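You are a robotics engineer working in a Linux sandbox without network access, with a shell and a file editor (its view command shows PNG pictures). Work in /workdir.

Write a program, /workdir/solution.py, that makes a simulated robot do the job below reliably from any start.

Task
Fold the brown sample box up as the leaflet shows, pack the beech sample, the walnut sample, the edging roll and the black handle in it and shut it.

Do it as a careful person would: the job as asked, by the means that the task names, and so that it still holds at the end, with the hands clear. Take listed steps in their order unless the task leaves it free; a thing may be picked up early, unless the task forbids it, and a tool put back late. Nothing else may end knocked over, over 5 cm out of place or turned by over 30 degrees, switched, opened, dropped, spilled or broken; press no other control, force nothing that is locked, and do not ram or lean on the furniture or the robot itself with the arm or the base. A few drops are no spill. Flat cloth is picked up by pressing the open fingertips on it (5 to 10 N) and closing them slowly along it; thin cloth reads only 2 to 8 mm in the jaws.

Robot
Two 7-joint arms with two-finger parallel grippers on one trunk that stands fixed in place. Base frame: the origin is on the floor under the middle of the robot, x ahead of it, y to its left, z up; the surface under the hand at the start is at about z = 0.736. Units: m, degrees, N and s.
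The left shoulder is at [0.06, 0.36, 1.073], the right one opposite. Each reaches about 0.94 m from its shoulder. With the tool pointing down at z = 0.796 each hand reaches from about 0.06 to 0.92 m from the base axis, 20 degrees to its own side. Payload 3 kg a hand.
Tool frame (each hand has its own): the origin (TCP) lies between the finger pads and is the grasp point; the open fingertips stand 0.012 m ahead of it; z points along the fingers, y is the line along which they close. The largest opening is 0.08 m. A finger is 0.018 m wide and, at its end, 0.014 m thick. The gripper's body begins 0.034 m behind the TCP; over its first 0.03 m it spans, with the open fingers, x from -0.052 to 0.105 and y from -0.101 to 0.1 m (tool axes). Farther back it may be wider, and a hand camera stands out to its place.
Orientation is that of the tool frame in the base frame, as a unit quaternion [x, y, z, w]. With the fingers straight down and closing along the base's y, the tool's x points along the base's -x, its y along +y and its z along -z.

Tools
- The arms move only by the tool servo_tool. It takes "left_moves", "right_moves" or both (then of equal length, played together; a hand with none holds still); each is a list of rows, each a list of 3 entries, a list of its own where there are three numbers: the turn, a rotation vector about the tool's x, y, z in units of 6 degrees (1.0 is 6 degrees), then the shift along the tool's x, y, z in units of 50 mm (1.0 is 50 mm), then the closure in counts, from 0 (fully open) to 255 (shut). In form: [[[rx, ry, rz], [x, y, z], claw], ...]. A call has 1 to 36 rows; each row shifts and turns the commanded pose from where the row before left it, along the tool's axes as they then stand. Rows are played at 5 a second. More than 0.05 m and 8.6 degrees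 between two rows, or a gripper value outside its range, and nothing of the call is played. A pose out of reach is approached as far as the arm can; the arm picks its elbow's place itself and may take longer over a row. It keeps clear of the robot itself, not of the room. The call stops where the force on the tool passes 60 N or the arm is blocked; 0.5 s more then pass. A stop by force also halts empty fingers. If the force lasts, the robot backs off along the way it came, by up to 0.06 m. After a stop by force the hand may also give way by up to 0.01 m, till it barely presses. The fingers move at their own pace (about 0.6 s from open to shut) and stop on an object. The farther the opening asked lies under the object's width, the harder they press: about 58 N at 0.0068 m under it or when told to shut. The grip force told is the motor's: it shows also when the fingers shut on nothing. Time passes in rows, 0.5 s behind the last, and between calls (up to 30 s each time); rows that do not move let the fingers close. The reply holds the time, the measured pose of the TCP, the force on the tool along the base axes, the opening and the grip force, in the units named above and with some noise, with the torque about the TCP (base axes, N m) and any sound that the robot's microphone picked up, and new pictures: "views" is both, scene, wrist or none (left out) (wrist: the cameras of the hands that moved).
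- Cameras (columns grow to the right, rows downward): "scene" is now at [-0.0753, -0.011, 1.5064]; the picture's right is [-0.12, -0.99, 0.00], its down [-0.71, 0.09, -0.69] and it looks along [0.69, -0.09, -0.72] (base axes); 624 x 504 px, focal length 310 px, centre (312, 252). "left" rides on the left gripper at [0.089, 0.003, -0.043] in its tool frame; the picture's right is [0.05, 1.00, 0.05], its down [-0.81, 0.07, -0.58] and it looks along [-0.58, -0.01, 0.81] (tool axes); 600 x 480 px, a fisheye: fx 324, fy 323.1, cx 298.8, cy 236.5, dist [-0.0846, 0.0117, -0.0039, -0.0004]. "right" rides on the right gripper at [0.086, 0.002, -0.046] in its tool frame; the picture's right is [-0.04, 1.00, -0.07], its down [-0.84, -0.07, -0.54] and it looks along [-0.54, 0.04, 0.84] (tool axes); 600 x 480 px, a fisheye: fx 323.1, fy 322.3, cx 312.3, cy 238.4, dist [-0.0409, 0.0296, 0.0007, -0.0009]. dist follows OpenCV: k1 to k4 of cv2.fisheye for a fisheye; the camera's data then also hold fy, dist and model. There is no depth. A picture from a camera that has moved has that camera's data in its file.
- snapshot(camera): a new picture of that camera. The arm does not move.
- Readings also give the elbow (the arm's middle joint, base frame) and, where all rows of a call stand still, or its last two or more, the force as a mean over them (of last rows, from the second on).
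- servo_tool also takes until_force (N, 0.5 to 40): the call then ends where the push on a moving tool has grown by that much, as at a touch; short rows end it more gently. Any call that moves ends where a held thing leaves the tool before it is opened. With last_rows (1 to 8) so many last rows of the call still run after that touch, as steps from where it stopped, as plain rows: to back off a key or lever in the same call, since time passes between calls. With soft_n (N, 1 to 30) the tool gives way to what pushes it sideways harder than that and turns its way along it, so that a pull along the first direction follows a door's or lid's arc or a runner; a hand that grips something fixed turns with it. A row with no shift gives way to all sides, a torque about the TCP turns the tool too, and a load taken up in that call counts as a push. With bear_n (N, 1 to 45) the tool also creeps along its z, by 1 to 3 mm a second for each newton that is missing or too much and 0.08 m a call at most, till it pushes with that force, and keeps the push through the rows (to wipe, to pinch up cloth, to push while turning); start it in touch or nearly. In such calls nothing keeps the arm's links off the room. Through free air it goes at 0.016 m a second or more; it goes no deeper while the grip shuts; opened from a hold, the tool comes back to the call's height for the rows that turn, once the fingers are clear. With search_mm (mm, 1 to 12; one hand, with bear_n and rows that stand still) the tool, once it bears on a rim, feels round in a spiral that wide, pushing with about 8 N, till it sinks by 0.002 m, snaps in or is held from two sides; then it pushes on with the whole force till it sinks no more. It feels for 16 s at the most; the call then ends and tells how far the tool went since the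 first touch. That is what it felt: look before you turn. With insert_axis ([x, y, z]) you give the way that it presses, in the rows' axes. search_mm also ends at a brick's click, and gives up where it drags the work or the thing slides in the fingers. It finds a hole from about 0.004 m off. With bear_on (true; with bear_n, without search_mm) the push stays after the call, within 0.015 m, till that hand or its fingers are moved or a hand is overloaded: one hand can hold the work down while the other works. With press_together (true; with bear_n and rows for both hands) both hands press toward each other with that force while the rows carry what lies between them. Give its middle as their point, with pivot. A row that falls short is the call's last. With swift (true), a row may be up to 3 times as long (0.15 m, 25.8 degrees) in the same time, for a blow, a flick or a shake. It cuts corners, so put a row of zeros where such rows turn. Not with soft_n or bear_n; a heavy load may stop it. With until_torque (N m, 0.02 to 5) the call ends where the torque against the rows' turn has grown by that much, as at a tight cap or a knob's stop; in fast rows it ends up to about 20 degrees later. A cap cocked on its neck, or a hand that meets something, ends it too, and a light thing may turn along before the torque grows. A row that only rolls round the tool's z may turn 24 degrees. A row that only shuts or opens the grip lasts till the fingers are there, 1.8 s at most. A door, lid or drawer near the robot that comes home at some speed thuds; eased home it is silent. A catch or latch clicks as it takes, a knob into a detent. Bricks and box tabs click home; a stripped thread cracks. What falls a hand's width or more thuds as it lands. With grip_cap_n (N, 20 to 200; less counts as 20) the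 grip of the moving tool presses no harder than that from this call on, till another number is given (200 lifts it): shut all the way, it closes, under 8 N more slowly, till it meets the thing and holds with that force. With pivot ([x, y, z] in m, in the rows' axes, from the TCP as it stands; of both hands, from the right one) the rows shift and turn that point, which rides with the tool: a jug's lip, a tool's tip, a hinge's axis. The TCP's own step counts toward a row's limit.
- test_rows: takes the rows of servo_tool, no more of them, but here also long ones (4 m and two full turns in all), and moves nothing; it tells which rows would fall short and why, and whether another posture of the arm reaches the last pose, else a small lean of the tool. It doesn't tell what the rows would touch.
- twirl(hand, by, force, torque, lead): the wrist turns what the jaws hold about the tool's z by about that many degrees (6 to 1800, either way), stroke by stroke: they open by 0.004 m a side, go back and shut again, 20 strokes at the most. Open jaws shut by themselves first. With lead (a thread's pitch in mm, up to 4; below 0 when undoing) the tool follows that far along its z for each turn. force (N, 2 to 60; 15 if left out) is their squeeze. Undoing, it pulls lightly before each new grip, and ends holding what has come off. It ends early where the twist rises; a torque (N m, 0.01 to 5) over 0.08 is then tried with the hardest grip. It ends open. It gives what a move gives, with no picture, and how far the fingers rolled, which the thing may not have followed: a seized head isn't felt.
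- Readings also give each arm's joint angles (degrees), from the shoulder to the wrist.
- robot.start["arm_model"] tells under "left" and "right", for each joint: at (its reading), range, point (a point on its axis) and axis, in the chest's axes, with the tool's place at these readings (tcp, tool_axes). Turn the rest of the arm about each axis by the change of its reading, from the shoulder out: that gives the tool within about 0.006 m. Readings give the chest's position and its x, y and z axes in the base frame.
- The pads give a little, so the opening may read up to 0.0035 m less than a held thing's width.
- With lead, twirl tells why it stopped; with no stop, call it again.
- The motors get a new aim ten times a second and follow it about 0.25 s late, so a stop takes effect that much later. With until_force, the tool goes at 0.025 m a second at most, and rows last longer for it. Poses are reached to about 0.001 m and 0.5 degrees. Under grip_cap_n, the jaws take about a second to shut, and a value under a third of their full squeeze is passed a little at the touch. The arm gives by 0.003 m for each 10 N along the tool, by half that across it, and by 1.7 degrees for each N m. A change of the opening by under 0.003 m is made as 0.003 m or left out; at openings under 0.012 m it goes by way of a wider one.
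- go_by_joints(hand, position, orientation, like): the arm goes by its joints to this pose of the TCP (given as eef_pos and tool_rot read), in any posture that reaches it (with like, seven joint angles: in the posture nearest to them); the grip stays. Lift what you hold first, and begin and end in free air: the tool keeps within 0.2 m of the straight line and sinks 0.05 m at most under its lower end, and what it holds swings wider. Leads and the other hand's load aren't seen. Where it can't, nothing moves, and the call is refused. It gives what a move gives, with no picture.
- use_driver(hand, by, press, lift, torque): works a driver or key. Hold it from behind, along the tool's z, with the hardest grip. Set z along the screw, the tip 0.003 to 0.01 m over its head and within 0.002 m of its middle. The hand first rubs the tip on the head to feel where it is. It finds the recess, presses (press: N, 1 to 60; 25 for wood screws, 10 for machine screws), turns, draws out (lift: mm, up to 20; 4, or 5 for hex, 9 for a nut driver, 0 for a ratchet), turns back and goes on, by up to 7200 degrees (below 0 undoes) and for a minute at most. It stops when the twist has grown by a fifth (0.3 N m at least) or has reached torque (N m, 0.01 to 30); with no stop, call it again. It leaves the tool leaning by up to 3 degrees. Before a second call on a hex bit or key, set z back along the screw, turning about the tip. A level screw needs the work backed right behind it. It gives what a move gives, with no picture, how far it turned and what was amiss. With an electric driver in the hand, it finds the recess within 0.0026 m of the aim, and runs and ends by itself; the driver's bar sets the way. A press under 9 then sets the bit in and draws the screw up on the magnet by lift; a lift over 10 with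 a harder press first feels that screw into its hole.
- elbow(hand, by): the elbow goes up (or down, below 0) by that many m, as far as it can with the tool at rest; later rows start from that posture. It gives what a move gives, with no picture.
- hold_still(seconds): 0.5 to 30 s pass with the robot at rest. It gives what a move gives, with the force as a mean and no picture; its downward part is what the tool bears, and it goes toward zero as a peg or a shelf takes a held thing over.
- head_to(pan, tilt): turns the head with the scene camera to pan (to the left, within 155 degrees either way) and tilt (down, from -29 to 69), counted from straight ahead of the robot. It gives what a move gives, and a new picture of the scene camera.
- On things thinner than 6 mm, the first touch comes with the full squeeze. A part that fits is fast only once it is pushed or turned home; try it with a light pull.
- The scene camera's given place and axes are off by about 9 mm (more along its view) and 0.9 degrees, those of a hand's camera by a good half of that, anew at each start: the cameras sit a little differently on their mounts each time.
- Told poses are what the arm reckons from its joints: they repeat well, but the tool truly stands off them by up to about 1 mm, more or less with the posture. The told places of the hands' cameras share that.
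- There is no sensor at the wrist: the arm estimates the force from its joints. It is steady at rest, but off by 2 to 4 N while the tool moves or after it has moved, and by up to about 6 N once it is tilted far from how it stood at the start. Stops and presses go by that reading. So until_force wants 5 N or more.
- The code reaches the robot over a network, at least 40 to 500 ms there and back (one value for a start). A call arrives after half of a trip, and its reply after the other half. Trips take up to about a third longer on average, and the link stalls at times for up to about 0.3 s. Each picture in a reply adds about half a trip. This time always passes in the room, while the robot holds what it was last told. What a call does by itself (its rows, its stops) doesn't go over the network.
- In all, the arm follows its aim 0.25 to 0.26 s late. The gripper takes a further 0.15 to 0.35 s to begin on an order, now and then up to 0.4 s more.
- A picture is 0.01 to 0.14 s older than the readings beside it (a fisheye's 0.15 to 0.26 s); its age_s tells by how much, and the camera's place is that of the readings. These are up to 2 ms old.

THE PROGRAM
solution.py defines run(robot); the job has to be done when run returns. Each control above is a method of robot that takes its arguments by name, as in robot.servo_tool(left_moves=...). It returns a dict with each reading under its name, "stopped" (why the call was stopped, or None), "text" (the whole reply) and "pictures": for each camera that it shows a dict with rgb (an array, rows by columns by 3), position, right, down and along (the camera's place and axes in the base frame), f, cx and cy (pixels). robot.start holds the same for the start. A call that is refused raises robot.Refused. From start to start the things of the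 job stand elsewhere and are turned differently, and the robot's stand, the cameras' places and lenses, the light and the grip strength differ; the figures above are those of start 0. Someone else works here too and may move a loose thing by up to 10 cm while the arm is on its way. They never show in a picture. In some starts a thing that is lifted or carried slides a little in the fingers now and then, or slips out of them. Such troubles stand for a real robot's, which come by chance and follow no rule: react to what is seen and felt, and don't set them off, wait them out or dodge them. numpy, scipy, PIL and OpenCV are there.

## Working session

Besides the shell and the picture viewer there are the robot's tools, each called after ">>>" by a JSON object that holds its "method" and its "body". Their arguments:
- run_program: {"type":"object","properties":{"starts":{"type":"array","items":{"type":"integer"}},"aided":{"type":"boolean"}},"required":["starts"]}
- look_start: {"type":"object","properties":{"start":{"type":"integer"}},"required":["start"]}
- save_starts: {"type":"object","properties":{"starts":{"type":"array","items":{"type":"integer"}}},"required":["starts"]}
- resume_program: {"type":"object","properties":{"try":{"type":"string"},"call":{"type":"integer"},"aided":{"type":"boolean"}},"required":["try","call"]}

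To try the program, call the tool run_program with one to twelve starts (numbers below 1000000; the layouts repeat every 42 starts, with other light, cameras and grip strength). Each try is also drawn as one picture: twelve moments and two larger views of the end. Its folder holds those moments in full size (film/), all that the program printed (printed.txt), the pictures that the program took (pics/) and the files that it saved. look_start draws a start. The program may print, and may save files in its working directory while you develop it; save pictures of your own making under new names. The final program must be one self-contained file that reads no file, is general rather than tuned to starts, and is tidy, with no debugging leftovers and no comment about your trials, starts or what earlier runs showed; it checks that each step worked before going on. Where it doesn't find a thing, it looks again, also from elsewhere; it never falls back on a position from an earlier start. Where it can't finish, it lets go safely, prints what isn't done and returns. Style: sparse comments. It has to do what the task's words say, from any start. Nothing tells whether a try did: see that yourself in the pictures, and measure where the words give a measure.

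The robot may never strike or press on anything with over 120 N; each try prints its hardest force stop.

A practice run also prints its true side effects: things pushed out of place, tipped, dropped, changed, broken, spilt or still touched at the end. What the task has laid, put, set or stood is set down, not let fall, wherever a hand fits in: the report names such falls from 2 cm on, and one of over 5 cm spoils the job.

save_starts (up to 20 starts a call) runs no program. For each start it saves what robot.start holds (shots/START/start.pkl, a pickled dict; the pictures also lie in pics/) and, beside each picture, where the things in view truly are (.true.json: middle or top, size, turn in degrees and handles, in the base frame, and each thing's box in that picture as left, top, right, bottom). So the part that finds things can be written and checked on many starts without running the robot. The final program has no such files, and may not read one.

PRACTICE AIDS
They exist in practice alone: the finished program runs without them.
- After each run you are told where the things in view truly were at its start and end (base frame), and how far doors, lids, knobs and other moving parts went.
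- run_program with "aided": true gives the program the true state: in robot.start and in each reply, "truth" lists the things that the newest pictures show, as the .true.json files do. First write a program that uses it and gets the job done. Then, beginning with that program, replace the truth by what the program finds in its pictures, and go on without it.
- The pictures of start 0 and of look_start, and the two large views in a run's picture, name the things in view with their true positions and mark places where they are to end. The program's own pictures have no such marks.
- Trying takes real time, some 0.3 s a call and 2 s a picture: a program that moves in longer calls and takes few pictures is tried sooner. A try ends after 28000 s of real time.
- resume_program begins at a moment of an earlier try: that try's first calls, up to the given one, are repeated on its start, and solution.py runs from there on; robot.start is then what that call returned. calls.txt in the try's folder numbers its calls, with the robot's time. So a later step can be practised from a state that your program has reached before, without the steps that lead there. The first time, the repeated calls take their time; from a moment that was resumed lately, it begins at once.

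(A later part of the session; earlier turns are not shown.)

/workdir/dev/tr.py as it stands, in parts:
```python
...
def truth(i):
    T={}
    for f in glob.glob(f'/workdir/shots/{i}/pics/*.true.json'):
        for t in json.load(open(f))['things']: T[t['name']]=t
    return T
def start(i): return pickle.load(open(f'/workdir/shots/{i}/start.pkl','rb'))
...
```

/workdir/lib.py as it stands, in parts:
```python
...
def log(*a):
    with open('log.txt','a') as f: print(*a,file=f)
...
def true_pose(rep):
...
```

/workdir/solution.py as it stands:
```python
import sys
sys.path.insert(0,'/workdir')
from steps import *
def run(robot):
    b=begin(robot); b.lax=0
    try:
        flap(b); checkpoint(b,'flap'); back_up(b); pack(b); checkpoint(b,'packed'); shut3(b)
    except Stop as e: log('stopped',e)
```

```bash
cd /workdir; cat dev/kin.py dev/tr.py dev/lay.py dev/m.py dev/p dev/slots.py; ls runs | tail -5; ls shots | head -3; ls shots/0 shots/0/pics; ls runs/$(ls runs | tail -1)
```

```text
import numpy as np,pickle
from scipy.spatial.transform import Rotation as Rot
from scipy.spatial.distance import cdist
from scipy.optimize import least_squares
M=pickle.load(open('/workdir/shots/0/start.pkl','rb'))['arm_model']; CH=np.array([0,0,1.073])
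def fk(h,q):
    m=M[h]; R=np.eye(3); t=np.zeros(3); P=[];A=[]
    for i in range(7):
        p=R@np.array(m['point'][i])+t; a=R@np.array(m['axis'][i]); a/=np.linalg.norm(a); P.append(p+CH); A.append(a)
        Q=Rot.from_rotvec(a*np.radians(q[i]-m['at'][i])).as_matrix(); R=Q@R; t=Q@(t-p)+p
    return np.array(P),np.array(A),R@np.array(m['tcp'])+t+CH,R@np.array(m['tool_axes']).T
def seg(a,b,r,n=6): return np.c_[a+(b-a)*np.linspace(0,1,n)[:,None],np.full(n,r)]
def arm(h,q):
    P,A,p,R=fk(h,q); f=A[4]*np.sign(A[4]@(P[4]-P[3])); z=R[:,2]
    side=A[5]*np.sign(A[5]@np.cross(P[6]-P[5],z))*(1 if h=="right" else -1)
    return {'upper':seg(P[1],P[2],.06),'elbow':seg(P[3]-A[3]*.06,P[3]+A[3]*.06,.06),'fore':seg(P[4]-f*.31,P[4]-f*.21,.06),'strut':seg(P[4]-f*.2+side*.06,P[4]+side*.085,.035),
      'w1':seg(P[5]-side*.01,P[5]+side*.07,.05),'w2':seg(P[6]-z*.15,P[6]-z*.02,.047)}
def boxpts(x,y,z,d=8):
    g=[np.linspace(a,b,max(2,int(abs(b-a)/d)+1)) for a,b in (x,y,z)]; G=np.stack(np.meshgrid(*g,indexing='ij'),-1); m=np.zeros(G.shape[:3],bool)
    m[[0,-1]]=m[:,[0,-1]]=m[:,:,[0,-1]]=True; return G[m]/1000
BODY=np.r_[boxpts((-22,22),(-101,101),(-100,-34)),boxpts((-32,32),(-60,60),(-100,-45)),boxpts((-52,-20),(-28,28),(-95,-45)),boxpts((70,105),(-22,22),(-72,-42)),boxpts((30,85),(-15,15),(-100,-70))]
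def grip(p,R,g): 
    g*=500; return p+np.r_[BODY,boxpts((-9,9),(g,g+14),(-12,12)),boxpts((-9,9),(-g-14,-g),(-12,12)),boxpts((-10,10),(g+5,g+26),(-34,-18)),boxpts((-10,10),(-g-26,-g-5),(-34,-18))]@R.T
def clear(ql,qr,gl=0,gr=0):
    a=arm('left',ql); b=arm('right',qr)
    for d,h,q,g in ((a,'left',ql,gl),(b,'right',qr,gr)):
        G=grip(*fk(h,q)[2:],g); d['grip']=np.c_[G,np.zeros(len(G))]
    r=sorted((round(float((cdist(x[:,:3],y[:,:3])-x[:,3:]-y[:,3]).min()*1000)),i,j) for i,x in a.items() for j,y in b.items())
    return r
def ik(h,p,R,q0=None,up=True):
    lo,hi=np.array(M[h]['range']).T
    if q0 is None:
        s=1 if h=='right' else -1; b=np.degrees(np.arctan2(p[1]+0.36*s,p[0]-.06)); az=np.degrees(np.arctan2(R[1,0],R[0,0]))
        q7=s*(b-(az-180)); q0=[s*b,20,0,125,0,30,(q7+225)%360-225]
    def res(q):
        P,A,t,Q=fk(h,q); return np.r_[(t-p)*1000,np.degrees(Rot.from_matrix(Q@R.T).as_rotvec())*3,q[2]*0.01 if up else (q-q0)*0.01]
    r=least_squares(res,np.clip(q0,lo+1,hi-1),bounds=(lo,hi)); return r.x,np.linalg.norm(r.fun[:6])
if __name__=='__main__':
    for l,r in (([-108.0,-39.0,127.7,113.7,18.6,52.5,-68.8],[48.1,35.3,-17.7,118.8,21.6,28.8,4.3]),([-106.6,-41.7,126.9,109.9,15.9,57.1,-65.1],[14.7,28.6,19.9,132.3,64.0,20.3,-129.3]),([35.5,37.6,4.2,108.8,12.6,24.4,-51.7],[-7.4,39.9,29.6,120.8,30.8,23.7,-114.0]),([16.1,28.5,12.9,142.3,-27.0,8.9,-25.9],[-13.8,38.7,44.0,134.6,26.7,10.0,-16.3])):
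        print(clear(l,r)[:3],np.round(fk('left',l)[2],3),np.round(fk('right',r)[2],3),np.round(fk('left',l)[0][3],2),np.round(fk('right',r)[0][3],2))
    for h in M:
        a=arm(h,M[h]['at']); print(h,np.round(a['strut'][-1],3),np.round(a['w2'][0],3),np.round(M[h]['axis'],1).tolist())
import json,glob,pickle,numpy as np
def truth(i):
    T={}
    for f in glob.glob(f'/workdir/shots/{i}/pics/*.true.json'):
        for t in json.load(open(f))['things']: T[t['name']]=t
    return T
def start(i): return pickle.load(open(f'/workdir/shots/{i}/start.pkl','rb'))
ALL=list(range(46))+[84,85]
import sys; sys.path.insert(0,'/workdir/dev'); sys.path.insert(0,'/workdir')
from tr import *
import cv2
from lib import Rz
HALF=[(0,-183.5),(31,-183.5),(31,-186.7),(65,-186.7),(65,-183.5),(81,-183.5),(84.5,-137.4),(124,-136.5),(134.5,-118),(135.7,-78),(135.7,78),(134.5,133.4),(83,134),(110,150),(124,183),(124,262),(82,278),(77,284),(66,326),(0,326)]
OUT=np.array(HALF+[(-x,y) for x,y in HALF[::-1]])/1000
def rect(t):
    s=np.array(t['size'][:2])/2
    if t['name']=='black handle': s=np.array([t['size'][2],t['size'][1]])/2
    return np.array([(-1,-1),(1,-1),(1,1),(-1,1)])*s@Rz(t['yaw'])[:2,:2].T+t['centre'][:2]
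if __name__=='__main__':
    S=190; tiles=[]
    for i in range(42):
        T=truth(i); im=np.full((int(0.95*S),int(1.15*S),3),255,np.uint8)
        px=lambda P:np.round(np.stack([(0.65-P[:,1])*S,(1.1-P[:,0])*S],1)).astype(np.int32)
        b=T['brown sample box']
        cv2.polylines(im,[px(OUT@Rz(90)[:2,:2].T+[0.55,0.1])],True,(200,200,200))
        cv2.fillPoly(im,[px(OUT@Rz(b['yaw'])[:2,:2].T+b['centre'][:2])],(110,160,200))
        for n,t in T.items():
            if n.startswith('brown'): continue
            if 'size' in t and 'centre' in t: cv2.fillPoly(im,[px(rect(t))],(0,0,220) if n in('beech sample','walnut sample','edging roll','black handle') else (160,160,160))
        cv2.putText(im,'%d y%d'%(i,b['yaw']),(2,12),0,0.4,(0,0,0)); cv2.rectangle(im,(0,0),im.shape[1::-1],(0,0,0))
        cv2.line(im,(int(.65*S),170),(int(.65*S),200),(0,0,0))
        tiles.append(im)
    cv2.imwrite('/workdir/dev/a.png',np.vstack([np.hstack(tiles[r*7:r*7+7]) for r in range(6)]))
    print(set(n for i in range(42) for n in truth(i)))
import sys,glob,os
from PIL import Image,ImageDraw
# usage: m.py run(or 'last') cols scale names...
run=sys.argv[1]
runs=sorted(glob.glob('/workdir/runs/*'),key=lambda p:int(os.path.basename(p).split('_')[0]))
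d=runs[-1] if run=='last' else [r for r in runs if int(os.path.basename(r).split('_')[0])==int(run)][0]
cols=int(sys.argv[2]); sc=float(sys.argv[3])
fs=[]
for p in sys.argv[4:] or ['*']:
    fs+=[f for f in sorted(glob.glob(f'{d}/pics/*{p}*.png')) if not os.path.basename(f).startswith('000') or p.startswith('000')]
w,h=int(624*sc),int(504*sc)
W=Image.new('RGB',(cols*w,-(-len(fs)//cols)*h))
for i,f in enumerate(fs):
    im=Image.open(f).convert('RGB')
    if 'scene' in f and os.environ.get('CROP'):
        im=im.crop(eval(os.environ['CROP']))
    if 'scene' not in f and not os.environ.get('NOROT'): im=im.rotate(180)
    im=im.resize((w,h),Image.LANCZOS); ImageDraw.Draw(im).text((3,3),os.path.basename(f),fill=(255,255,0))
    W.paste(im,((i%cols)*w,(i//cols)*h))
W.save('/workdir/dev/m.png'); print(d,len(fs))
#!/bin/bash
d=$(ls -d /workdir/runs/* | sort -V | tail -${1:-1})
for x in $d; do echo "== $x"; cat $x/log.txt 2>/dev/null || cat $x/printed.txt; done
import numpy as np
from scipy.optimize import differential_evolution as de
def rect(a,b,n=5):
    t=np.linspace(-1,1,n); return np.r_[np.c_[t*a,t*0+b],np.c_[t*a,t*0-b],np.c_[t*0+a,t*b],np.c_[t*0-a,t*b]]
th=np.linspace(0,6.283,20,endpoint=False)
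dims=[(32,24),(32,24),None,(43,16)]; gw=[24,24,26,4]
pts=[rect(32,24),rect(32,24),26*np.c_[np.cos(th),np.sin(th)],rect(43,16)]
def tf(P,v): c,s=np.cos(v[2])[:,None],np.sin(v[2])[:,None]; return v[0][:,None]+c*P[:,0]-s*P[:,1],v[1][:,None]+s*P[:,0]+c*P[:,1]
def sd(i,v,X,Y):
    c,s=np.cos(v[2])[:,None],np.sin(v[2])[:,None]; x,y=X-v[0][:,None],Y-v[1][:,None]; x,y=c*x+s*y,-s*x+c*y
    if dims[i] is None: return (np.hypot(x,y)-26).min(1)
    a,b=abs(x)-dims[i][0],abs(y)-dims[i][1]; return (np.hypot(np.maximum(a,0),np.maximum(b,0))+np.minimum(np.maximum(a,b),0)).min(1)
def f(x,order):
    V=x.reshape(4,3,-1); m=[]
    for i in range(4):
        X,Y=tf(pts[i],V[i]); m+=[(81-abs(X)).min(1),(Y+69).min(1),(77-Y).min(1)]
        A,B=tf(rect(10,gw[i]+26,2),V[i]); m+=[(88-abs(A)).min(1),(B+76).min(1),(80-B).min(1)]
        F=tf(rect(9,gw[i]+15),V[i])
        for j in range(4):
            if j!=i:
                m.append(sd(j,V[j],X,Y))
                if order is None or order.index(j)<order.index(i): m.append(sd(j,V[j],*F))
    return -np.min(m,0)
for order in (None,):
  for seed in range(6):
    r=de(f,[(-60,60),(-55,60),(0,3.1416)]*4,args=(order,),vectorized=True,updating='deferred',seed=seed,popsize=25,maxiter=700,tol=1e-4,polish=False,recombination=0.9,strategy='currenttobest1bin',mutation=(0.4,0.8))
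    v=r.x.reshape(4,3); v[:,2]=np.degrees(v[:,2]); print(order,round(-r.fun,1),np.round(v).astype(int).tolist())
044_start40
045_start40
046_start40
047_start40
048_start40
0
1
10
shots/0:
pics
start.pkl

shots/0/pics:
000_left.json
000_left.png
000_left.true.json
000_right.json
000_right.png
000_right.true.json
000_scene.json
000_scene.png
000_scene.true.json
calls.txt
film
film.png
log.txt
pics
printed.txt
solution.py
```

View /workdir/start0/pics/000_scene.png

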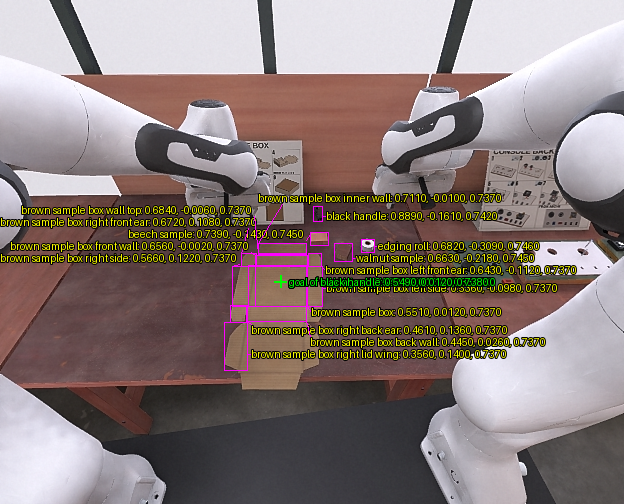

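```bash
cd /workdir; python3 dev/lay.py; python3 - <<'E'
import sys; sys.path.insert(0,'dev')
from tr import *
s=start(0)
print(s.keys())
import json
print(json.dumps(s['arm_model'],default=lambda a:np.round(a,4).tolist())[:2500])
print({k:(v if k!='rgb' else v.shape) for k,v in s['pictures']['left'].items()})
T=truth(0)
for k in ('brown sample box','brown sample box lid','black handle','beech sample'): print(T[k])
print([k for k in T])
E
```

```text
{'black handle', 'brown sample box right front ear', 'brown sample box lid flap', 'brown sample box wall top', 'large grommet', 'brown sample box inside', 'large grommet cover', 'aerial coupler', 'brown sample box right lid wing', 'brown sample box inner wall', 'brown sample box left front ear', 'brown sample box lid', 'walnut sample', 'brown sample box front wall', 'brown sample box right side', 'edging roll', 'brown sample box right back ear', 'beech sample', 'brown sample box', 'brown sample box back wall', 'brown sample box left side', 'brown sample box left back ear', 'leaflet', 'brown sample box left lid wing'}
dict_keys(['stopped', 'text', 'time_s', 'left_eef_pos', 'left_tool_rot', 'left_force', 'left_wrist_torque', 'left_finger_gap', 'left_finger_force', 'left_joint angles', 'left_elbow', 'right_eef_pos', 'right_tool_rot', 'right_force', 'right_wrist_torque', 'right_finger_gap', 'right_finger_force', 'right_joint angles', 'right_elbow', 'chest position', 'chest axes', 'head pan, tilt', 'pictures', 'arm_model'])
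{"left": {"at": [20.35, 9.7, 5.56, 116.71, -1.34, 53.49, 26.38], "range": [[-164.0, 164.0], [-99.0, 99.0], [-164.0, 164.0], [6.0, 174.0], [-164.0, 164.0], [-33.0, 179.0], [-209.0, 119.0]], "point": [[0.06, 0.36, 0.0], [0.06, 0.36, 0.0], [0.1099, 0.3415, 0.3115], [0.183, 0.3059, 0.2976], [0.5043, 0.1475, 0.1364], [0.5043, 0.1475, 0.1364], [0.5833, 0.1082, 0.0296]], "axis": [[0.0, 0.0, -1.0], [0.3477, 0.9376, 0.0], [-0.158, 0.0586, -0.9857], [0.4355, 0.9, -0.0163], [-0.7206, 0.3595, 0.5928], [0.448, 0.894, 0.0025], [-0.0034, -0.0011, 1.0]], "slides": [false, false, false, false, false, false, false], "tcp": [0.5837, 0.1083, -0.0704], "tool_axes": [[-1.0, 0.0041, -0.0034], [0.0041, 1.0, 0.0011], [0.0034, 0.0011, -1.0]]}, "right": {"at": [0.76, -3.32, 0.0, 131.33, 0.03, 51.95, 0.75], "range": [[-164.0, 164.0], [-99.0, 99.0], [-164.0, 164.0], [6.0, 174.0], [-164.0, 164.0], [-33.0, 179.0], [-209.0, 119.0]], "point": [[0.06, -0.36, 0.0], [0.06, -0.36, 0.0], [0.0417, -0.3602, 0.3155], [0.1241, -0.3592, 0.3202], [0.4774, -0.3545, 0.1488], [0.4774, -0.3545, 0.1488], [0.5655, -0.3533, 0.0418]], "axis": [[0.0, 0.0, 1.0], [-0.0133, 0.9999, 0.0], [-0.0579, -0.0008, 0.9983], [-0.0132, 0.9999, 0.0], [0.7878, 0.0104, -0.6158], [-0.0129, 0.9999, 0.0005], [0.0007, 0.0005, -1.0]], "slides": [false, false, false, false, false, false, false], "tcp": [0.5655, -0.3532, -0.0582], "tool_axes": [[-1.0, 0.0003, -0.0007], [0.0003, 1.0, 0.0005], [0.0007, 0.0005, -1.0]]}}
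{'position': array([0.4944, 0.1115, 1.0459]), 'right': array([-0.0422,  0.9979, -0.0493]), 'down': array([0.8095, 0.0631, 0.5837]), 'along': array([ 0.5856, -0.0152, -0.8105]), 'f': 324.0, 'cx': 298.8, 'cy': 236.5, 'fy': 323.1, 'dist': array([-0.0846,  0.0117, -0.0039, -0.0004]), 'model': 'fisheye', 'age_s': 0.228, 'rgb': (480, 600, 3)}
{'name': 'brown sample box', 'centre': [0.551, 0.012, 0.737], 'size': [0.173, 0.163, 0.003], 'yaw': 82.0, 'tilt': 0, 'foot_top_z': [0.735, 0.738], 'box': [108, 0, 312, 186]}Traceback (most recent call last):
  File "<stdin>", line 9, in <module>
KeyError: 'brown sample box lid'
```

View /workdir/dev/a.png

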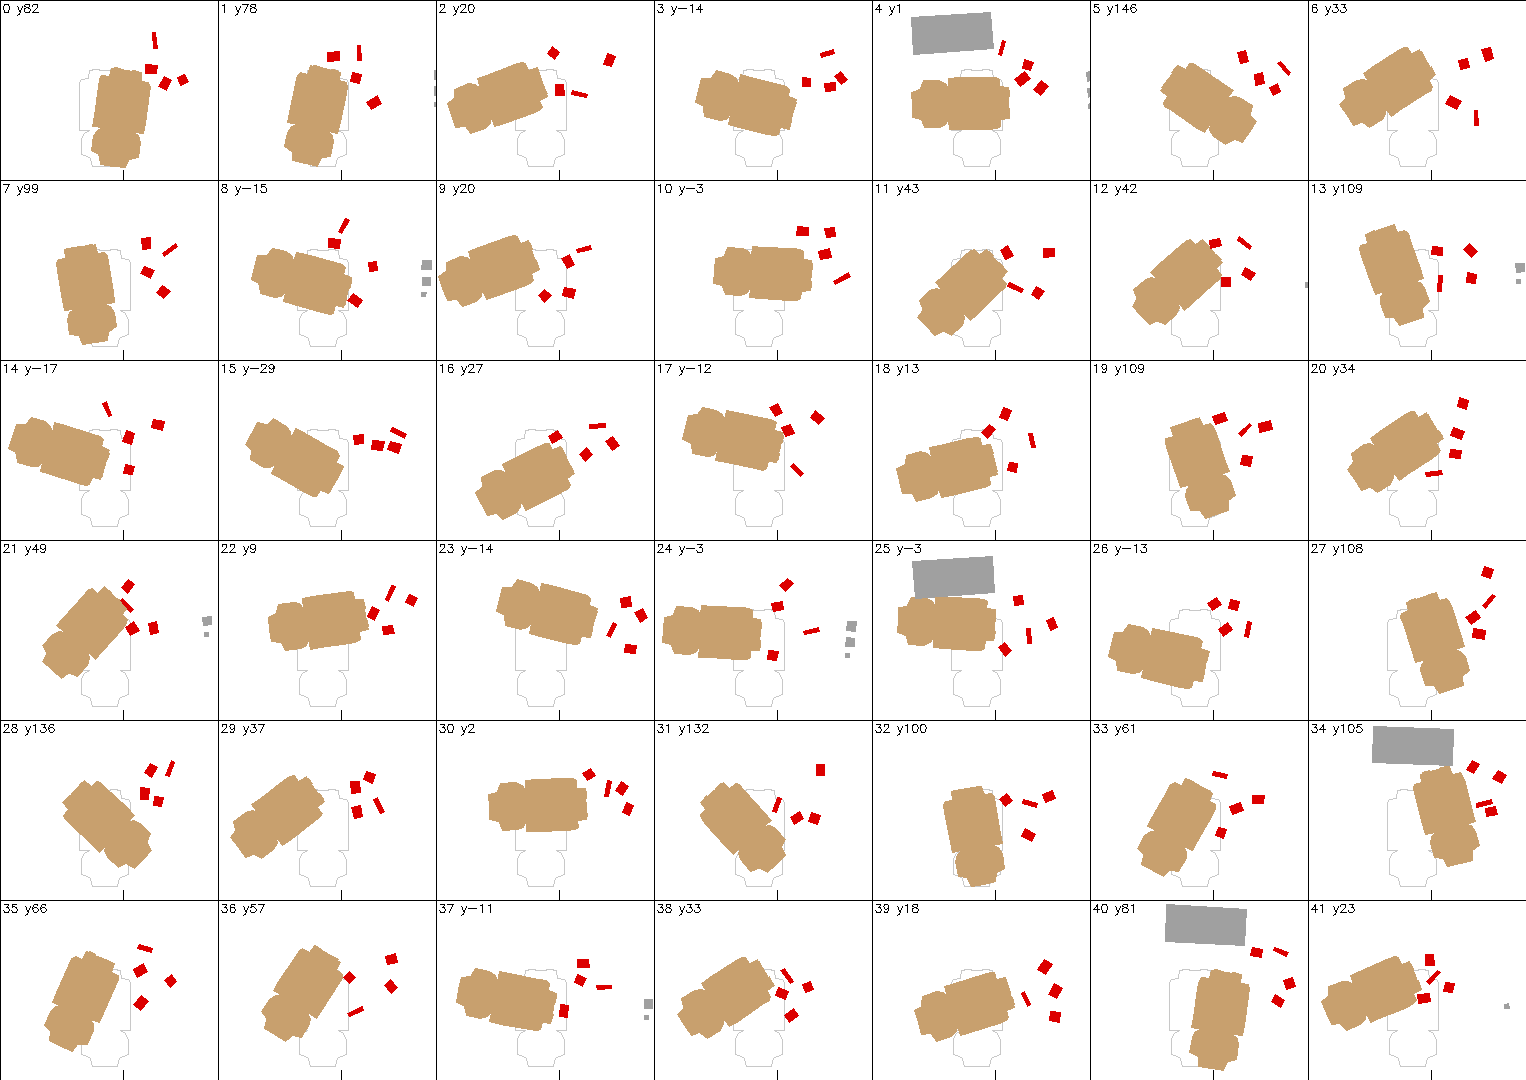

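View /workdir/runs/048_start40/film.png

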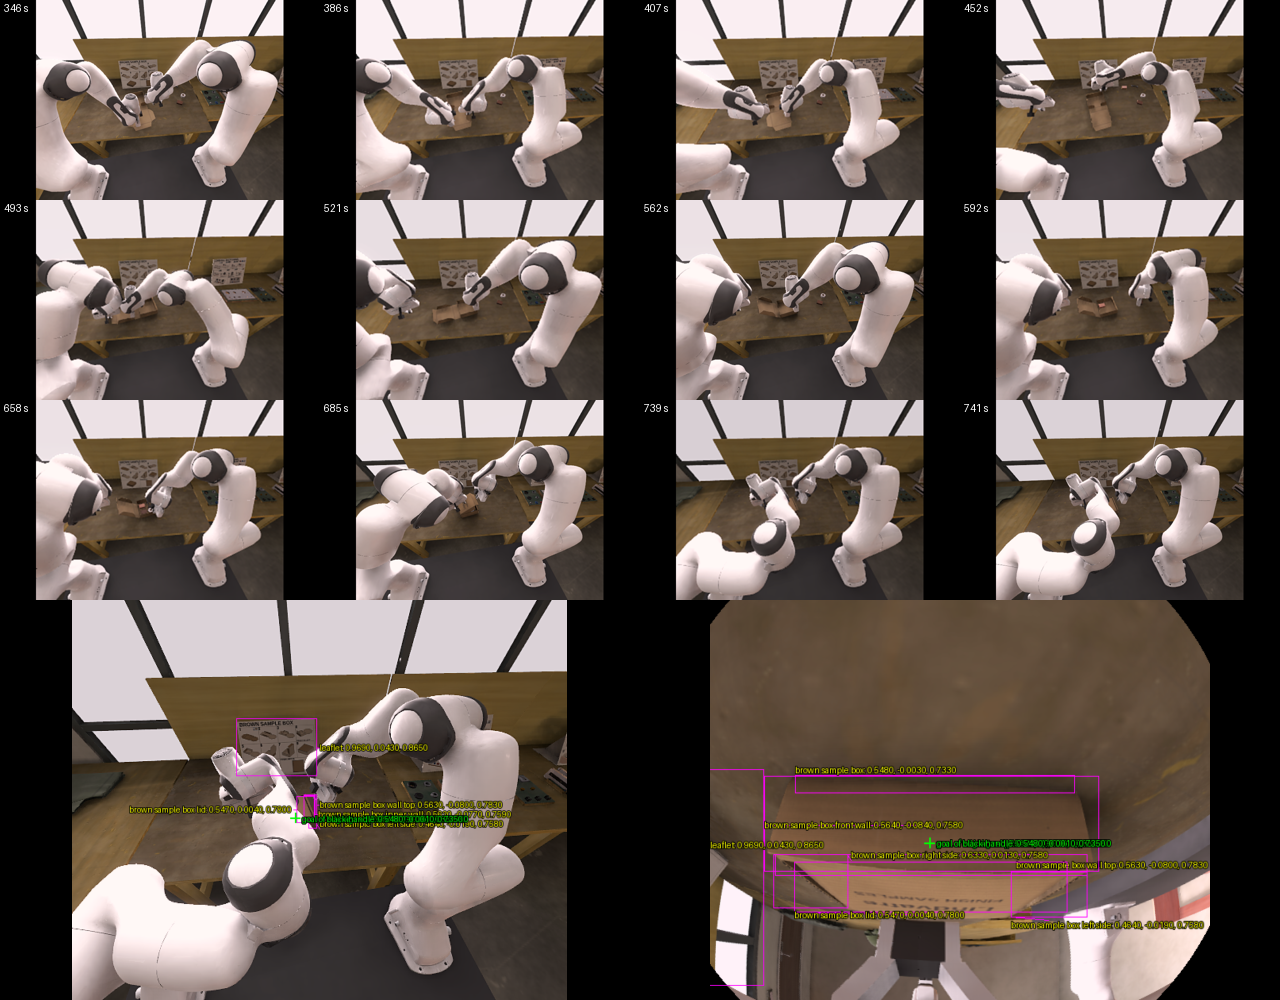

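```bash
cd /workdir; cat runs/048_start40/log.txt | cut -c1-150; python3 - <<'E'
from PIL import Image
W=Image.new('RGB',(1500,960))
for k,i in enumerate([1,2,3,4,5,6,7,8,9,10,12,13,14,17,19,21,23,27,30,34]):
    W.paste(Image.open(f'shots/{i}/pics/000_left.png').rotate(180).resize((300,240),Image.LANCZOS),(k%5*300,k//5*240))
W.save('dev/a.png')
E
```

```text
resumed 043_start40_wings.pkl
pinch t459 l:e -0.8 -0.3 2.2 r:e -0.5 -1.8 2.1 r:F -2 2 1 r:g2.9
carried t465 box 1 2 3 y0 t1 l:e 0.3 -0.8 2.2 l:F 2 -0 2 r:e 1.4 -0.2 1.3
frame [ 0.5507  0.0014 10.2086] moved [1.  1.2] 0.21
hold 2.8 t478 box 0 -0 1 y-0 t0 r:e 1.3 -0.9 14.5 r:F -11 -9 30
table -0.6 t488 r:e 4.4 0.8 16.4 r:F -3 -3 28
feel -2.0 -0.4 3.5
feel -5.6 2.7 10.5
feel -6.6 3.6 13.0
pre -3.0 t493 l:e 0.1 3.6 1.8 l:F 1 13 -1
lift t498 Fl=45 l:e 0.3 2.3 2.8 l:F -0 10 3
set t500 Fl=22 l:e 0.4 -0.8 1.6 l:F 2 1 1
top t504 Fl=103 l:e 0.3 0.4 1.3 l:F 4 5 -1
rest t515 Fl=60 l:F 3 1 0
frame [ 0.5502  0.0007 10.2885] moved [-0.7 -0.6] 0.08
CHECKPOINT flap 048_start40 call 247
frame [ 0.5502  0.0007 10.2885] moved [0. 0.] 0.0
pinch t528 l:e 0.6 -1.1 1.5 r:e 1.3 -0.7 1.5 r:F -1 -1 1 r:g2.4
pitched t534 B=-2 box 1 -9 41 y-0 t28
under t537
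down t542 B=37 L=12 box 3 -1 2 y-0 t1 r:e 2.1 -1.0 5.0 r:F -3 -3 9
B90 t545 Ls=90 B=90 L=9 l:e -0.4 -1.4 1.4
back t556 B=42 L=0 box 2 1 1 y-0 t0 l:e 0.7 -0.7 1.0
rest t562 r:e 1.7 -0.2 2.0 r:F 0 -2 1
frame [ 0.5512  0.002  10.5784] moved [1.3 1.1] 0.29
beech sample t571 box -0 0 0 y0 t0 r:g41.3
down t580 r:e 2.0 -0.4 3.6
walnut sample t592 box 5 0 0 y0 t0
down t601 B=41 box 3 0 0 y0 t0
edging roll t613 box -1 0 0 y0 t0 r:g48.2
down t622 r:e 1.7 -0.8 5.0 r:F -1 0 4
black handle t635 box -4 -0 0 y-1 t0 r:g7.9
down t644
CHECKPOINT packed 048_start40 call 311
frame [ 0.5474  0.001  10.3946] moved [-3.9 -0.3] -0.18
pinch t658 box 1 1 1 y1 t0 r:F 0 -2 -0 r:g2.4
B90 t666 B=88 L=5 l:e -0.3 -1.0 1.0 r:e 1.9 -0.4 7.1 r:F -2 -1 10
L30 t668 B=91 L=29 l:F 4 2 5
V128 t673 L=34 l:e 1.1 1.2 2.9 l:F 2 6 8
rel t680 L=36 box 1 -1 0 y-0 t0 l:e 0.7 -0.2 1.7 l:F 1 -0 4 r:e 2.4 -0.3 4.8 r:F 0 -1 0 r:g24.7
V157 t682 L=63 box 0 -6 0 y-0 t0
CHECKPOINT V 048_start40 call 328
near t685
psi230 t688 B=88 L=67 Fl=76 l:F 2 2 1 r:F 0 -4 1
psi262 t690 Rbe=90 Lbe=90 B=85 L=71 Fl=100 r:e 1.8 -1.7 3.9
163 t691 B=86 L=76 Fl=98 box 1 -4 0 y-0 t0
169 t694 B=87 L=80 Fl=93 l:F 2 4 4
away t695 B=86 L=81 Fl=92 l:F 1 1 1 r:e 1.5 -0.3 4.1 r:F 0 -0 0
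180 t696 L=90 Rw=91 Lw=91 Fl=89 l:F 2 2 7
press t698 B=88 L=94 Fl=86 l:F 2 -1 6
held t706
off t706 l:e -0.1 -0.5 0.8 l:F 2 -0 1
off t708
later t741
```

View /workdir/dev/a.png

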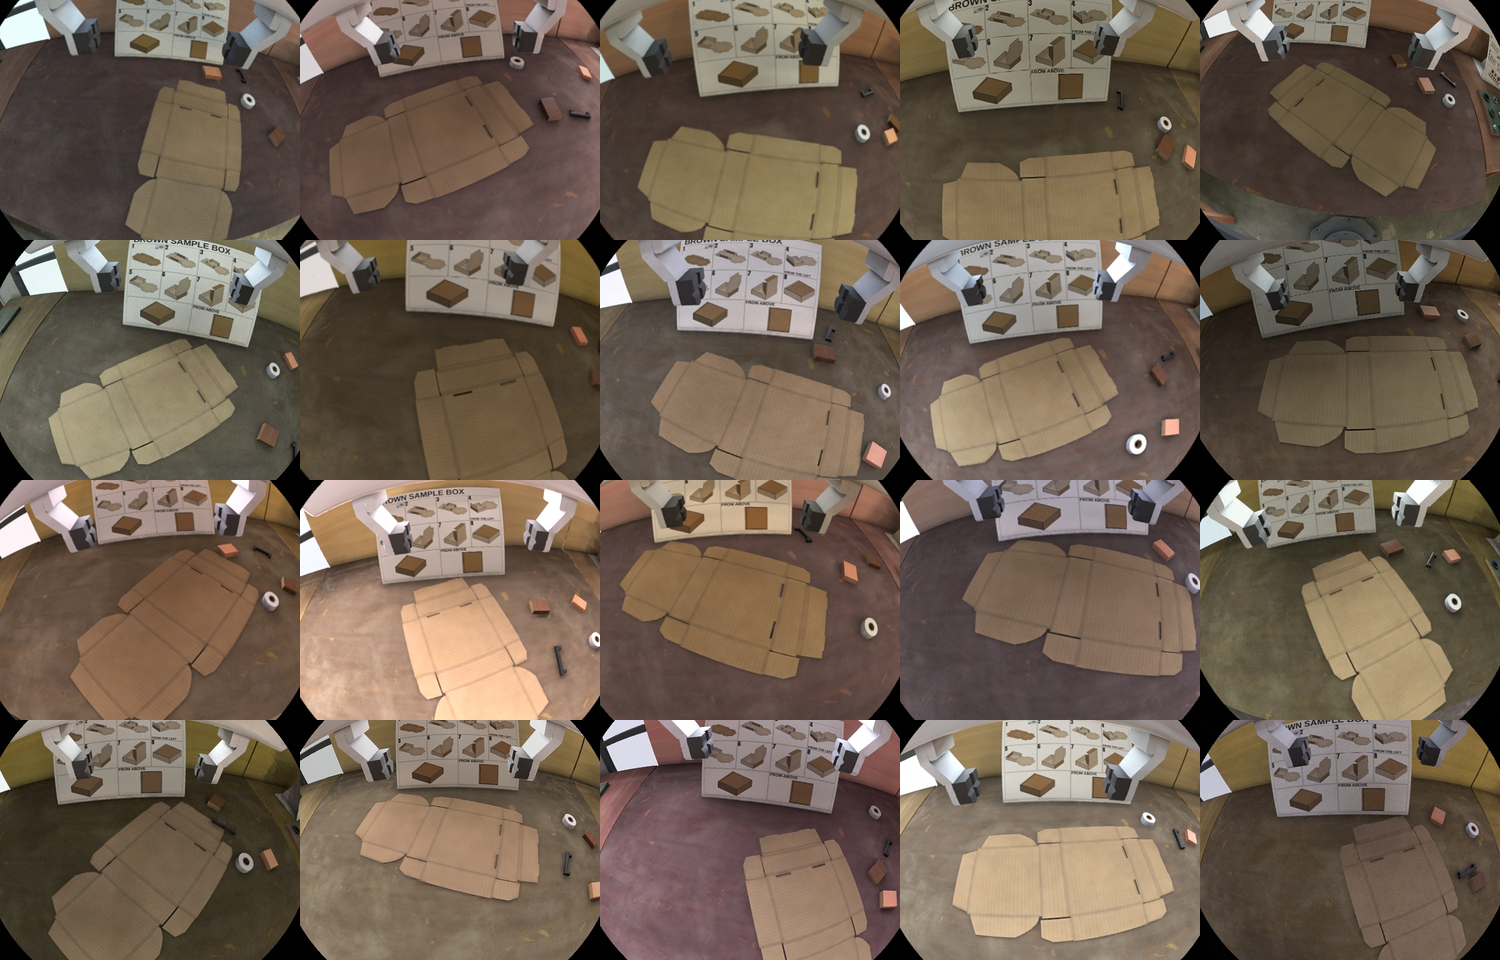

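```bash
cd /workdir; df -h . | tail -1; ls runs/048_start40/pics | head -12; head -5 runs/048_start40/calls.txt | cut -c1-150; mkdir -p src; cat > src/a_robot.py <<'E'
"""Folds the sample box, packs the four samples into it and shuts it.

Lengths are in mm and angles in degrees. The box frame has its origin on the bench under the middle
of the base, y toward the lid and z up.
"""
import cv2
import numpy as np
from scipy.ndimage import map_coordinates, maximum_filter
from scipy.optimize import least_squares
from scipy.spatial.transform import Rotation

TIP = (0, 0, 12)
UP = np.array([0.0, 0.0, 1.0])


class Failed(Exception):
    pass


def cs(angle):
    return np.cos(np.radians(angle)), np.sin(np.radians(angle))


def turn(vector):
    return cv2.Rodrigues(np.radians(np.asarray(vector, float)))[0]


def turn_vector(R):
    return Rotation.from_matrix(R).as_rotvec(degrees=True)


def rx(angle):
    return turn((angle, 0, 0))


def ry(angle):
    return turn((0, angle, 0))


def rz(angle):
    return turn((0, 0, angle))


def wrap(angle, middle=0.0, period=360.0):
    return (angle - middle + period / 2) % period - period / 2 + middle


def down(azimuth, lean=0, roll=0):
    """Tool down with its camera toward azimuth; the body leans that way and rolls to the left of it."""
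    return rz(azimuth) @ rx(-roll) @ ry(lean) @ np.diag([1.0, -1.0, -1.0])


def pose(point=(0, 0, 0), R=np.eye(3), at=(0, 0, 0)):
    """The pose with rotation R that brings its own point `at` to `point`."""
    T = np.eye(4)
    T[:3, :3] = R
    T[:3, 3] = np.asarray(point, float) - R @ np.asarray(at, float)
    return T


def apply(T, points):
    return np.asarray(points, float) @ T[:3, :3].T + T[:3, 3]


def inverse(T):
    return pose((0, 0, 0), T[:3, :3].T, T[:3, 3])


def heading(T):
    return np.degrees(np.arctan2(T[1, 0], T[0, 0]))


def blend(A, B, share):
    R = A[:3, :3] @ turn(share * turn_vector(A[:3, :3].T @ B[:3, :3]))
    return pose(A[:3, 3] + share * (B[:3, 3] - A[:3, 3]), R)


class Hand:
    """One arm. A path is a list of (pose, opening); an opening of None keeps the jaws as they are."""

    def __init__(self, rig, name):
        self.rig, self.name = rig, name
        self.side = 1 if name == 'left' else -1
        self.model = {key: np.array(value, float) for key, value in rig.arm_model[name].items()}
        self.mid_azimuth = 110 if name == 'left' else 250
        self.mount = np.eye(4)
        self.aim, self.jaw = self.pose, self.gap

    @property
    def pose(self):
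        reply = self.rig.reply
        R = Rotation.from_quat(reply[self.name + '_tool_rot']).as_matrix()
        return pose(1000 * np.array(reply[self.name + '_eef_pos']), R)

    @property
    def force(self):
        return np.array(self.rig.reply[self.name + '_force'])

    @property
    def gap(self):
        return 1000 * self.rig.reply[self.name + '_finger_gap']

    @property
    def joints(self):
        return np.array(self.rig.reply[self.name + '_joint angles'])

    @property
    def give(self):
        return apply(self.pose, TIP) - apply(self.aim, TIP)

    def forward(self, joints):
        model, T = self.model, self.rig.chest
        points, axes = [], []
        for point, axis, angle in zip(1000 * model['point'], model['axis'], joints - model['at']):
            points.append(apply(T, point))
            axes.append(T[:3, :3] @ axis)
            T = T @ pose(point, turn(axis * angle / np.linalg.norm(axis)), point)
        return T @ pose(1000 * model['tcp'], model['tool_axes'].T), np.array(points), np.array(axes)

    def posture(self, T, swivel=20):
        """Joint angles for T with the elbow up and a little outward, or None if it is out of reach."""
        low, high = self.model['range'].T
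        low, high = low + (3, 3, 3, 38, 3, 3, 3), high - 3
        way = T[:3, 3] - apply(self.rig.chest, 1000 * self.model['point'][0])
        bearing = np.degrees(np.arctan2(way[1], way[0]))
        wrist = -self.side * (bearing + 180 - wrap(heading(T), self.mid_azimuth))
        joints = np.clip([-self.side * bearing - swivel, 35, swivel, 110, 0, 35, wrist], low, high)
        for _ in range(60):
            now, points, axes = self.forward(joints)
            error = np.r_[T[:3, 3] - now[:3, 3], 4 * turn_vector(T[:3, :3] @ now[:3, :3].T)]
            if np.linalg.norm(error) < 0.5:
                return joints
            J = np.c_[np.radians(np.cross(axes, now[:3, 3] - points)), 4 * axes].T
            J[:, 2] = 0
            step = J.T @ np.linalg.solve(J @ J.T + 0.05 * np.eye(6), error)
            joints = np.clip(joints + step * min(1, 15 / np.abs(step).max()), low, high)
        return None

    def move(self, *path, **options):
        return self.rig.move({self: path}, **options)

    def shift(self, by, jaw=None, **options):
        return self.move((pose(by) @ self.aim, jaw), **options)

    def grip(self, jaw, **options):
        return self.move((self.aim, jaw), **options)

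    def route(self, T, jaw=None):
        """A straight path to T that turns the wrist the way its range allows."""
        first, last = (wrap(heading(P), self.mid_azimuth) for P in (self.aim, T))
        A, B = (pose(P[:3, 3], rz(-heading(P)) @ P[:3, :3]) for P in (self.aim, T))
        path = []
        for share in np.linspace(0, 1, 2 + int(abs(last - first) / 60))[1:]:
            P = blend(A, B, share)
            path.append((pose(P[:3, 3], rz(first + share * (last - first)) @ P[:3, :3]), jaw))
        return path

    def travel(self, T, jaw=None):
        self.move(*self.route(T, jaw))
        self.settle()

    def settle(self):
        """In free air: brings the elbow back to its place, clear of the bench and the other arm."""
        joints = self.posture(self.aim)
        if joints is None:
            return
        if np.linalg.norm(self.forward(joints)[1][3] - self.forward(self.joints)[1][3]) > 45:
            try:
                self.rig.call('go_by_joints', hand=self.name, position=(self.aim[:3, 3] / 1000).tolist(),
                              orientation=Rotation.from_matrix(self.aim[:3, :3]).as_quat().tolist(),
                              like=joints.tolist())
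            except Failed:
                pass


class Rig:
    def __init__(self, robot):
        self.robot, self.reply = robot, robot.start
        self.arm_model = robot.start['arm_model']
        self.chest = pose(1000 * np.array(self.reply['chest position']), np.array(self.reply['chest axes']).T)
        self.left, self.right = Hand(self, 'left'), Hand(self, 'right')
        self.clicks = 0

    def call(self, tool, **arguments):
        try:
            reply = getattr(self.robot, tool)(**arguments)
        except self.robot.Refused as refusal:
            raise Failed(f'{tool} was refused: {refusal}') from None
        if 'left_eef_pos' in reply:
            self.reply = reply
        self.clicks += sum(line.count('click') for line in reply['text'].splitlines() if 'heard' in line)
        return reply

    def wait(self, seconds):
        self.call('hold_still', seconds=seconds)

    def move(self, paths, step=45.0, swing=8.0, may_stop=False, **options):
        """Plays the hands' paths together, waypoint by waypoint. Returns why it stopped, if it did."""
        rows = {hand: [] for hand in paths}
        for index in range(max(map(len, paths.values()))):
            goals = {hand: path[min(index, len(path) - 1)] for hand, path in paths.items()}
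            changes = {hand: inverse(hand.aim) @ goals[hand][0] for hand in paths}
            turns = {hand: turn_vector(changes[hand][:3, :3]) for hand in paths}
            count = max(max(np.linalg.norm(changes[hand][:3, 3]) / step, np.linalg.norm(turns[hand]) / swing)
                        for hand in paths)
            count = max(1, int(np.ceil(count - 1e-6)))
            for hand, (goal, jaw) in goals.items():
                hand.aim, hand.jaw = goal, hand.jaw if jaw is None else jaw
                closure = int(round(np.clip(255 * (1 - hand.jaw / 80), 0, 255)))
                for row in range(count):
                    shift = turn(turns[hand] * row / count).T @ changes[hand][:3, 3] / count
                    rows[hand].append([(turns[hand] / count / 6).tolist(), (shift / 50).tolist(), closure])
        stopped = None
        try:
            for first in range(0, len(next(iter(rows.values()))), 36):
                moves = {hand.name + '_moves': rows[hand][first:first + 36] for hand in paths}
                reply = self.call('servo_tool', **moves, **options)
                stopped = reply['stopped']
                if stopped and may_stop:
                    break
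                if stopped:
                    raise Failed(f'a move was stopped: {stopped}')
            if not stopped and any(np.linalg.norm(hand.give) > 22 for hand in paths):
                raise Failed('a hand fell short of its aim')
        except Failed:
            for hand in paths:
                hand.aim = hand.pose
            raise
        for hand in paths:
            if stopped or hand.name + ' hand out of reach' in reply['text']:
                hand.aim = hand.pose
        return stopped
E
cat > dev/t_drag.py <<'E'
import sys,time
sys.path.insert(0,'/workdir')
from lib import true_pose,log
def run(robot):
    r=Rig(robot); L,R=r.left,r.right
    x=true_pose(robot.start); T={t['name']:t for t in robot.start['truth']}; z=T['brown sample box']['foot_top_z'][0]*1000+1
    box=pose((x[0]*1000,x[1]*1000,z),rz(x[2])); log('box',x,z)
    t0=time.time()
    r.move({L:L.route(pose((420,560,z+260),down(180))),R:R.route(pose((420,-560,z+260),down(180)))})
    for h in (L,R):
        log(h.joints,h.posture(h.aim).round(),h.give.round(1),r.reply['time_s']); h.settle(); log(h.joints,h.give.round(1),r.reply['time_s'])
    r.call('head_to',pan=8,tilt=52)
    L.travel(pose(box[:3,3]+(0,0,100),down(x[2]+90),TIP),80); log(L.joints,L.posture(L.aim).round(),L.give.round(1),r.reply['time_s'])
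    def show(tag):
        x=true_pose(r.reply); log(tag,'true',(x*(1000,1000,1)).round(1),'cmd',box[:2,3].round(1),round(heading(box),1),'F',L.force.round(),L.give.round(1),r.reply['time_s']); return pose((x[0]*1000,x[1]*1000,z),rz(x[2]))
    sg=1
    for c,az,g,d in (((0,0),90,80,4),((0,0),90,80,1.5),((0,106),180,80,4),((0,-134),180,80,4),((112,106),90,30,4),((112,0),90,80,4)):
        P=lambda zz:box@pose((*c,zz),down(az),TIP)
        L.travel(P(40),g); L.move((P(10),g)); L.move((P(3-d),g),step=1.5); show('press %s'%(c,))
        p=apply(box,(*c,0)); box=pose(p+(-10*sg,0,0),rz(20*sg),p)@box
        L.move((P(3-d),g),swing=3); box=show('turned'); L.shift((0,0,40)); sg=-sg
    log('real',time.time()-t0)
E
cat src/a_robot.py dev/t_drag.py > solution.py
```

```text
/dev/vda        252G  1.8G   80G   3% /
274_scene.json
274_scene.png
311_left.json
311_left.png
321_scene.json
321_scene.png
381_scene.json
381_scene.png
388_scene.json
388_scene.png
401_scene.json
401_scene.png
1 3.1 s servo_tool
2 4.2 s elbow
3 6.0 s servo_tool
4 7.3 s servo_tool
5 8.9 s servo_tool
```

>>> {"method": "run_program", "body": {"starts": [6], "aided": true}}

```text
start 6: the program ran to its end; ended at 69 s after 35 calls; force stops 0; side effects: none; picture: runs/049_start6/film.png
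truly, at the start (base frame, m): brown sample box middle [0.676, 0.177, 0.738], turned 33.0 degrees; beech sample middle [0.817, -0.293, 0.745], turned 107.0 degrees; brown sample box inside top [0.675, 0.178, 0.74], turned 33.0 degrees; walnut sample middle [0.562, -0.114, 0.745], turned 150.0 degrees; edging roll middle [0.767, -0.17, 0.747], turned 13.0 degrees; black handle middle [0.481, -0.233, 0.743], turned -88.0 degrees; brown sample box back wall middle [0.618, 0.266, 0.738], turned to -0.0 degrees (shut 90.0, open 0.0); brown sample box left side middle [0.583, 0.116, 0.738], turned to 0.0 degrees (shut 90.0, open 0.0); brown sample box left back ear middle [0.525, 0.205, 0.738], turned to 0.0 degrees (shut 90.0, open 0.0); brown sample box front wall middle [0.734, 0.088, 0.738], turned to -0.0 degrees (shut 90.0, open 0.0); brown sample box right side middle [0.769, 0.238, 0.738], turned to 0.0 degrees (shut 90.0, open 0.0); brown sample box left front ear middle [0.642, 0.026, 0.738], turned to -0.0 degrees (shut 90.0, open 0.0); brown sample box right back ear middle [0.711, 0.326, 0.738], turned to 0.0 degrees (shut 90.0, open 0.0); brown sample box wall top middle [0.749, 0.064, 0.738], turned to -0.0 degrees (shut 90.0, open 0.0); brown sample box lid middle [0.563, 0.351, 0.738], turned to 0.0 degrees (shut 90.0, open 0.0); brown sample box inner wall middle [0.764, 0.041, 0.738], turned to 0.0 degrees (shut 90.0, open 0.0)
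truly, at the end (base frame, m): brown sample box middle [0.699, 0.194, 0.738], turned 36.0 degrees; beech sample middle [0.817, -0.293, 0.745], turned 107.0 degrees; brown sample box inside top [0.698, 0.195, 0.74], turned 36.0 degrees; walnut sample middle [0.562, -0.114, 0.745], turned 150.0 degrees; edging roll middle [0.767, -0.17, 0.747], turned 13.0 degrees; black handle middle [0.481, -0.233, 0.743], turned -88.0 degrees; brown sample box right side middle [0.788, 0.26, 0.739], turned to 0.0 degrees (shut 90.0, open 0.0); brown sample box right front ear middle [0.852, 0.173, 0.739], turned to 0.0 degrees (shut 90.0, open 0.0); brown sample box right back ear middle [0.725, 0.345, 0.739], turned to 0.0 degrees (shut 90.0, open 0.0); brown sample box front wall middle [0.762, 0.108, 0.739], turned to 0.0 degrees (shut 90.0, open 0.0); brown sample box back wall middle [0.635, 0.279, 0.738], turned to 0.0 degrees (shut 90.0, open 0.0); brown sample box wall top middle [0.778, 0.086, 0.739], turned to 0.0 degrees (shut 90.0, open 0.0); brown sample box inner wall middle [0.794, 0.064, 0.739], turned to -0.0 degrees (shut 90.0, open 0.0); leaflet middle [0.97, 0.114, 0.87], turned -96.0 degrees; brown sample box right lid wing middle [0.655, 0.423, 0.739], turned to 0.0 degrees (shut 90.0, open 0.0); brown sample box left side middle [0.609, 0.128, 0.739], turned to 0.0 degrees (shut 90.0, open 0.0)
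truly, parts that move: brown sample box back wall turns from 90 (shut) to 0 (open) degrees: -0 at the start, -0 to -0 on the way, 0 at the end; brown sample box left side turns from 90 (shut) to 0 (open) degrees: 0 at the start, 0 to 0 on the way, 0 at the end; brown sample box left back ear turns from 90 (shut) to 0 (open) degrees: 0 at the start, 0 to 0 on the way, 0 at the end; brown sample box front wall turns from 90 (shut) to 0 (open) degrees: -0 at the start, -0 to -0 on the way, 0 at the end; brown sample box right side turns from 90 (shut) to 0 (open) degrees: 0 at the start, 0 to 0 on the way, 0 at the end; brown sample box left front ear turns from 90 (shut) to 0 (open) degrees: -0 at the start, -0 to -0 on the way, 0 at the end; brown sample box right back ear turns from 90 (shut) to 0 (open) degrees: 0 at the start, 0 to 0 on the way, 0 at the end; brown sample box wall top turns from 90 (shut) to 0 (open) degrees: -0 at the start, -0 to -0 on the way, 0 at the end
```

```bash
cd /workdir; dev/p
```

```text
== /workdir/runs/049_start6
box [ 0.6762  0.1769 33.0053] 738.0
[-10.4 -18.8 -18.9 149.4  -7.8  48.7 -23.2] [-49. -19.  20. 149.   8.  49. -35.] [-0.7 -0.1  0. ] 2.9
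[-48.7 -18.6  19.7 149.3   8.5  48.8 -35.6] [-0.1  0.1 -0.7] 5.1
[ -9.1 -18.7 -20.1 149.2  -8.4  48.8 -22.6] [-49. -19.  20. 149.   8.  49. -35.] [ 0.4 -0.2  0.2] 5.1
[-49.1 -18.8  20.2 149.4   8.6  48.7 -35.7] [-0.5  0.3 -0.5] 7.3
[-13.6  38.4  32.7 105.  -28.4  45.1 -22.8] [ -2.  35.  20. 106. -17.  42. -30.] [-0.1  1.1  0.2] 12.8
press (0, 0) true [676.7 176.8  33.1] cmd [676.2 176.9] 33.0 F [-4.  2.  8.] [0.9 0.1 2.8] 18.5
turned true [672.  174.   36.1] cmd [666.2 176.9] 53.0 F [-0.  0.  6.] [0.7 0.1 2.9] 20.8
press (0, 0) true [672.  174.   36.1] cmd [672. 174.] 36.1 F [-0.  1.  1.] [0.2 0.4 0.3] 26.6
turned true [675.2 175.   34.7] cmd [682. 174.] 16.1 F [-2.  1.  4.] [0.  0.3 0.5] 29.0
press (0, 106) true [675.3 175.   34.7] cmd [675.2 175. ] 34.7 F [-0.  1.  8.] [0.5 0.3 2.9] 37.5
turned true [676.2 178.   41. ] cmd [691.4 200.9] 54.7 F [1. 0. 8.] [1.7 0.9 2.8] 39.8
press (0, -134) true [675.9 177.7  41.1] cmd [676.2 178. ] 41.0 F [-4.  0.  7.] [0.1 0.2 2.8] 46.7
turned true [693.4 187.2  35.4] cmd [726.1 202. ] 21.0 F [-2.  1.  8.] [ 0.  -0.1  2.8] 49.0
press (112, 106) true [694.  187.3  35.2] cmd [693.4 187.2] 35.4 F [-3.  0.  6.] [ 0.6 -0.4  2.8] 56.6
turned true [696.2 182.2  37.9] cmd [737.  186.1] 55.4 F [0. 2. 7.] [1.5 1.3 2.8] 58.9
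press (112, 0) true [696.2 182.   37.9] cmd [696.2 182.2] 37.9 F [-2.  2.  6.] [1.  0.2 2.5] 65.2
turned true [698.6 193.6  36.4] cmd [688.  216.6] 17.9 F [-1. -2.  7.] [ 0.3 -1.9  2.4] 67.4
real 56.43020248413086
```

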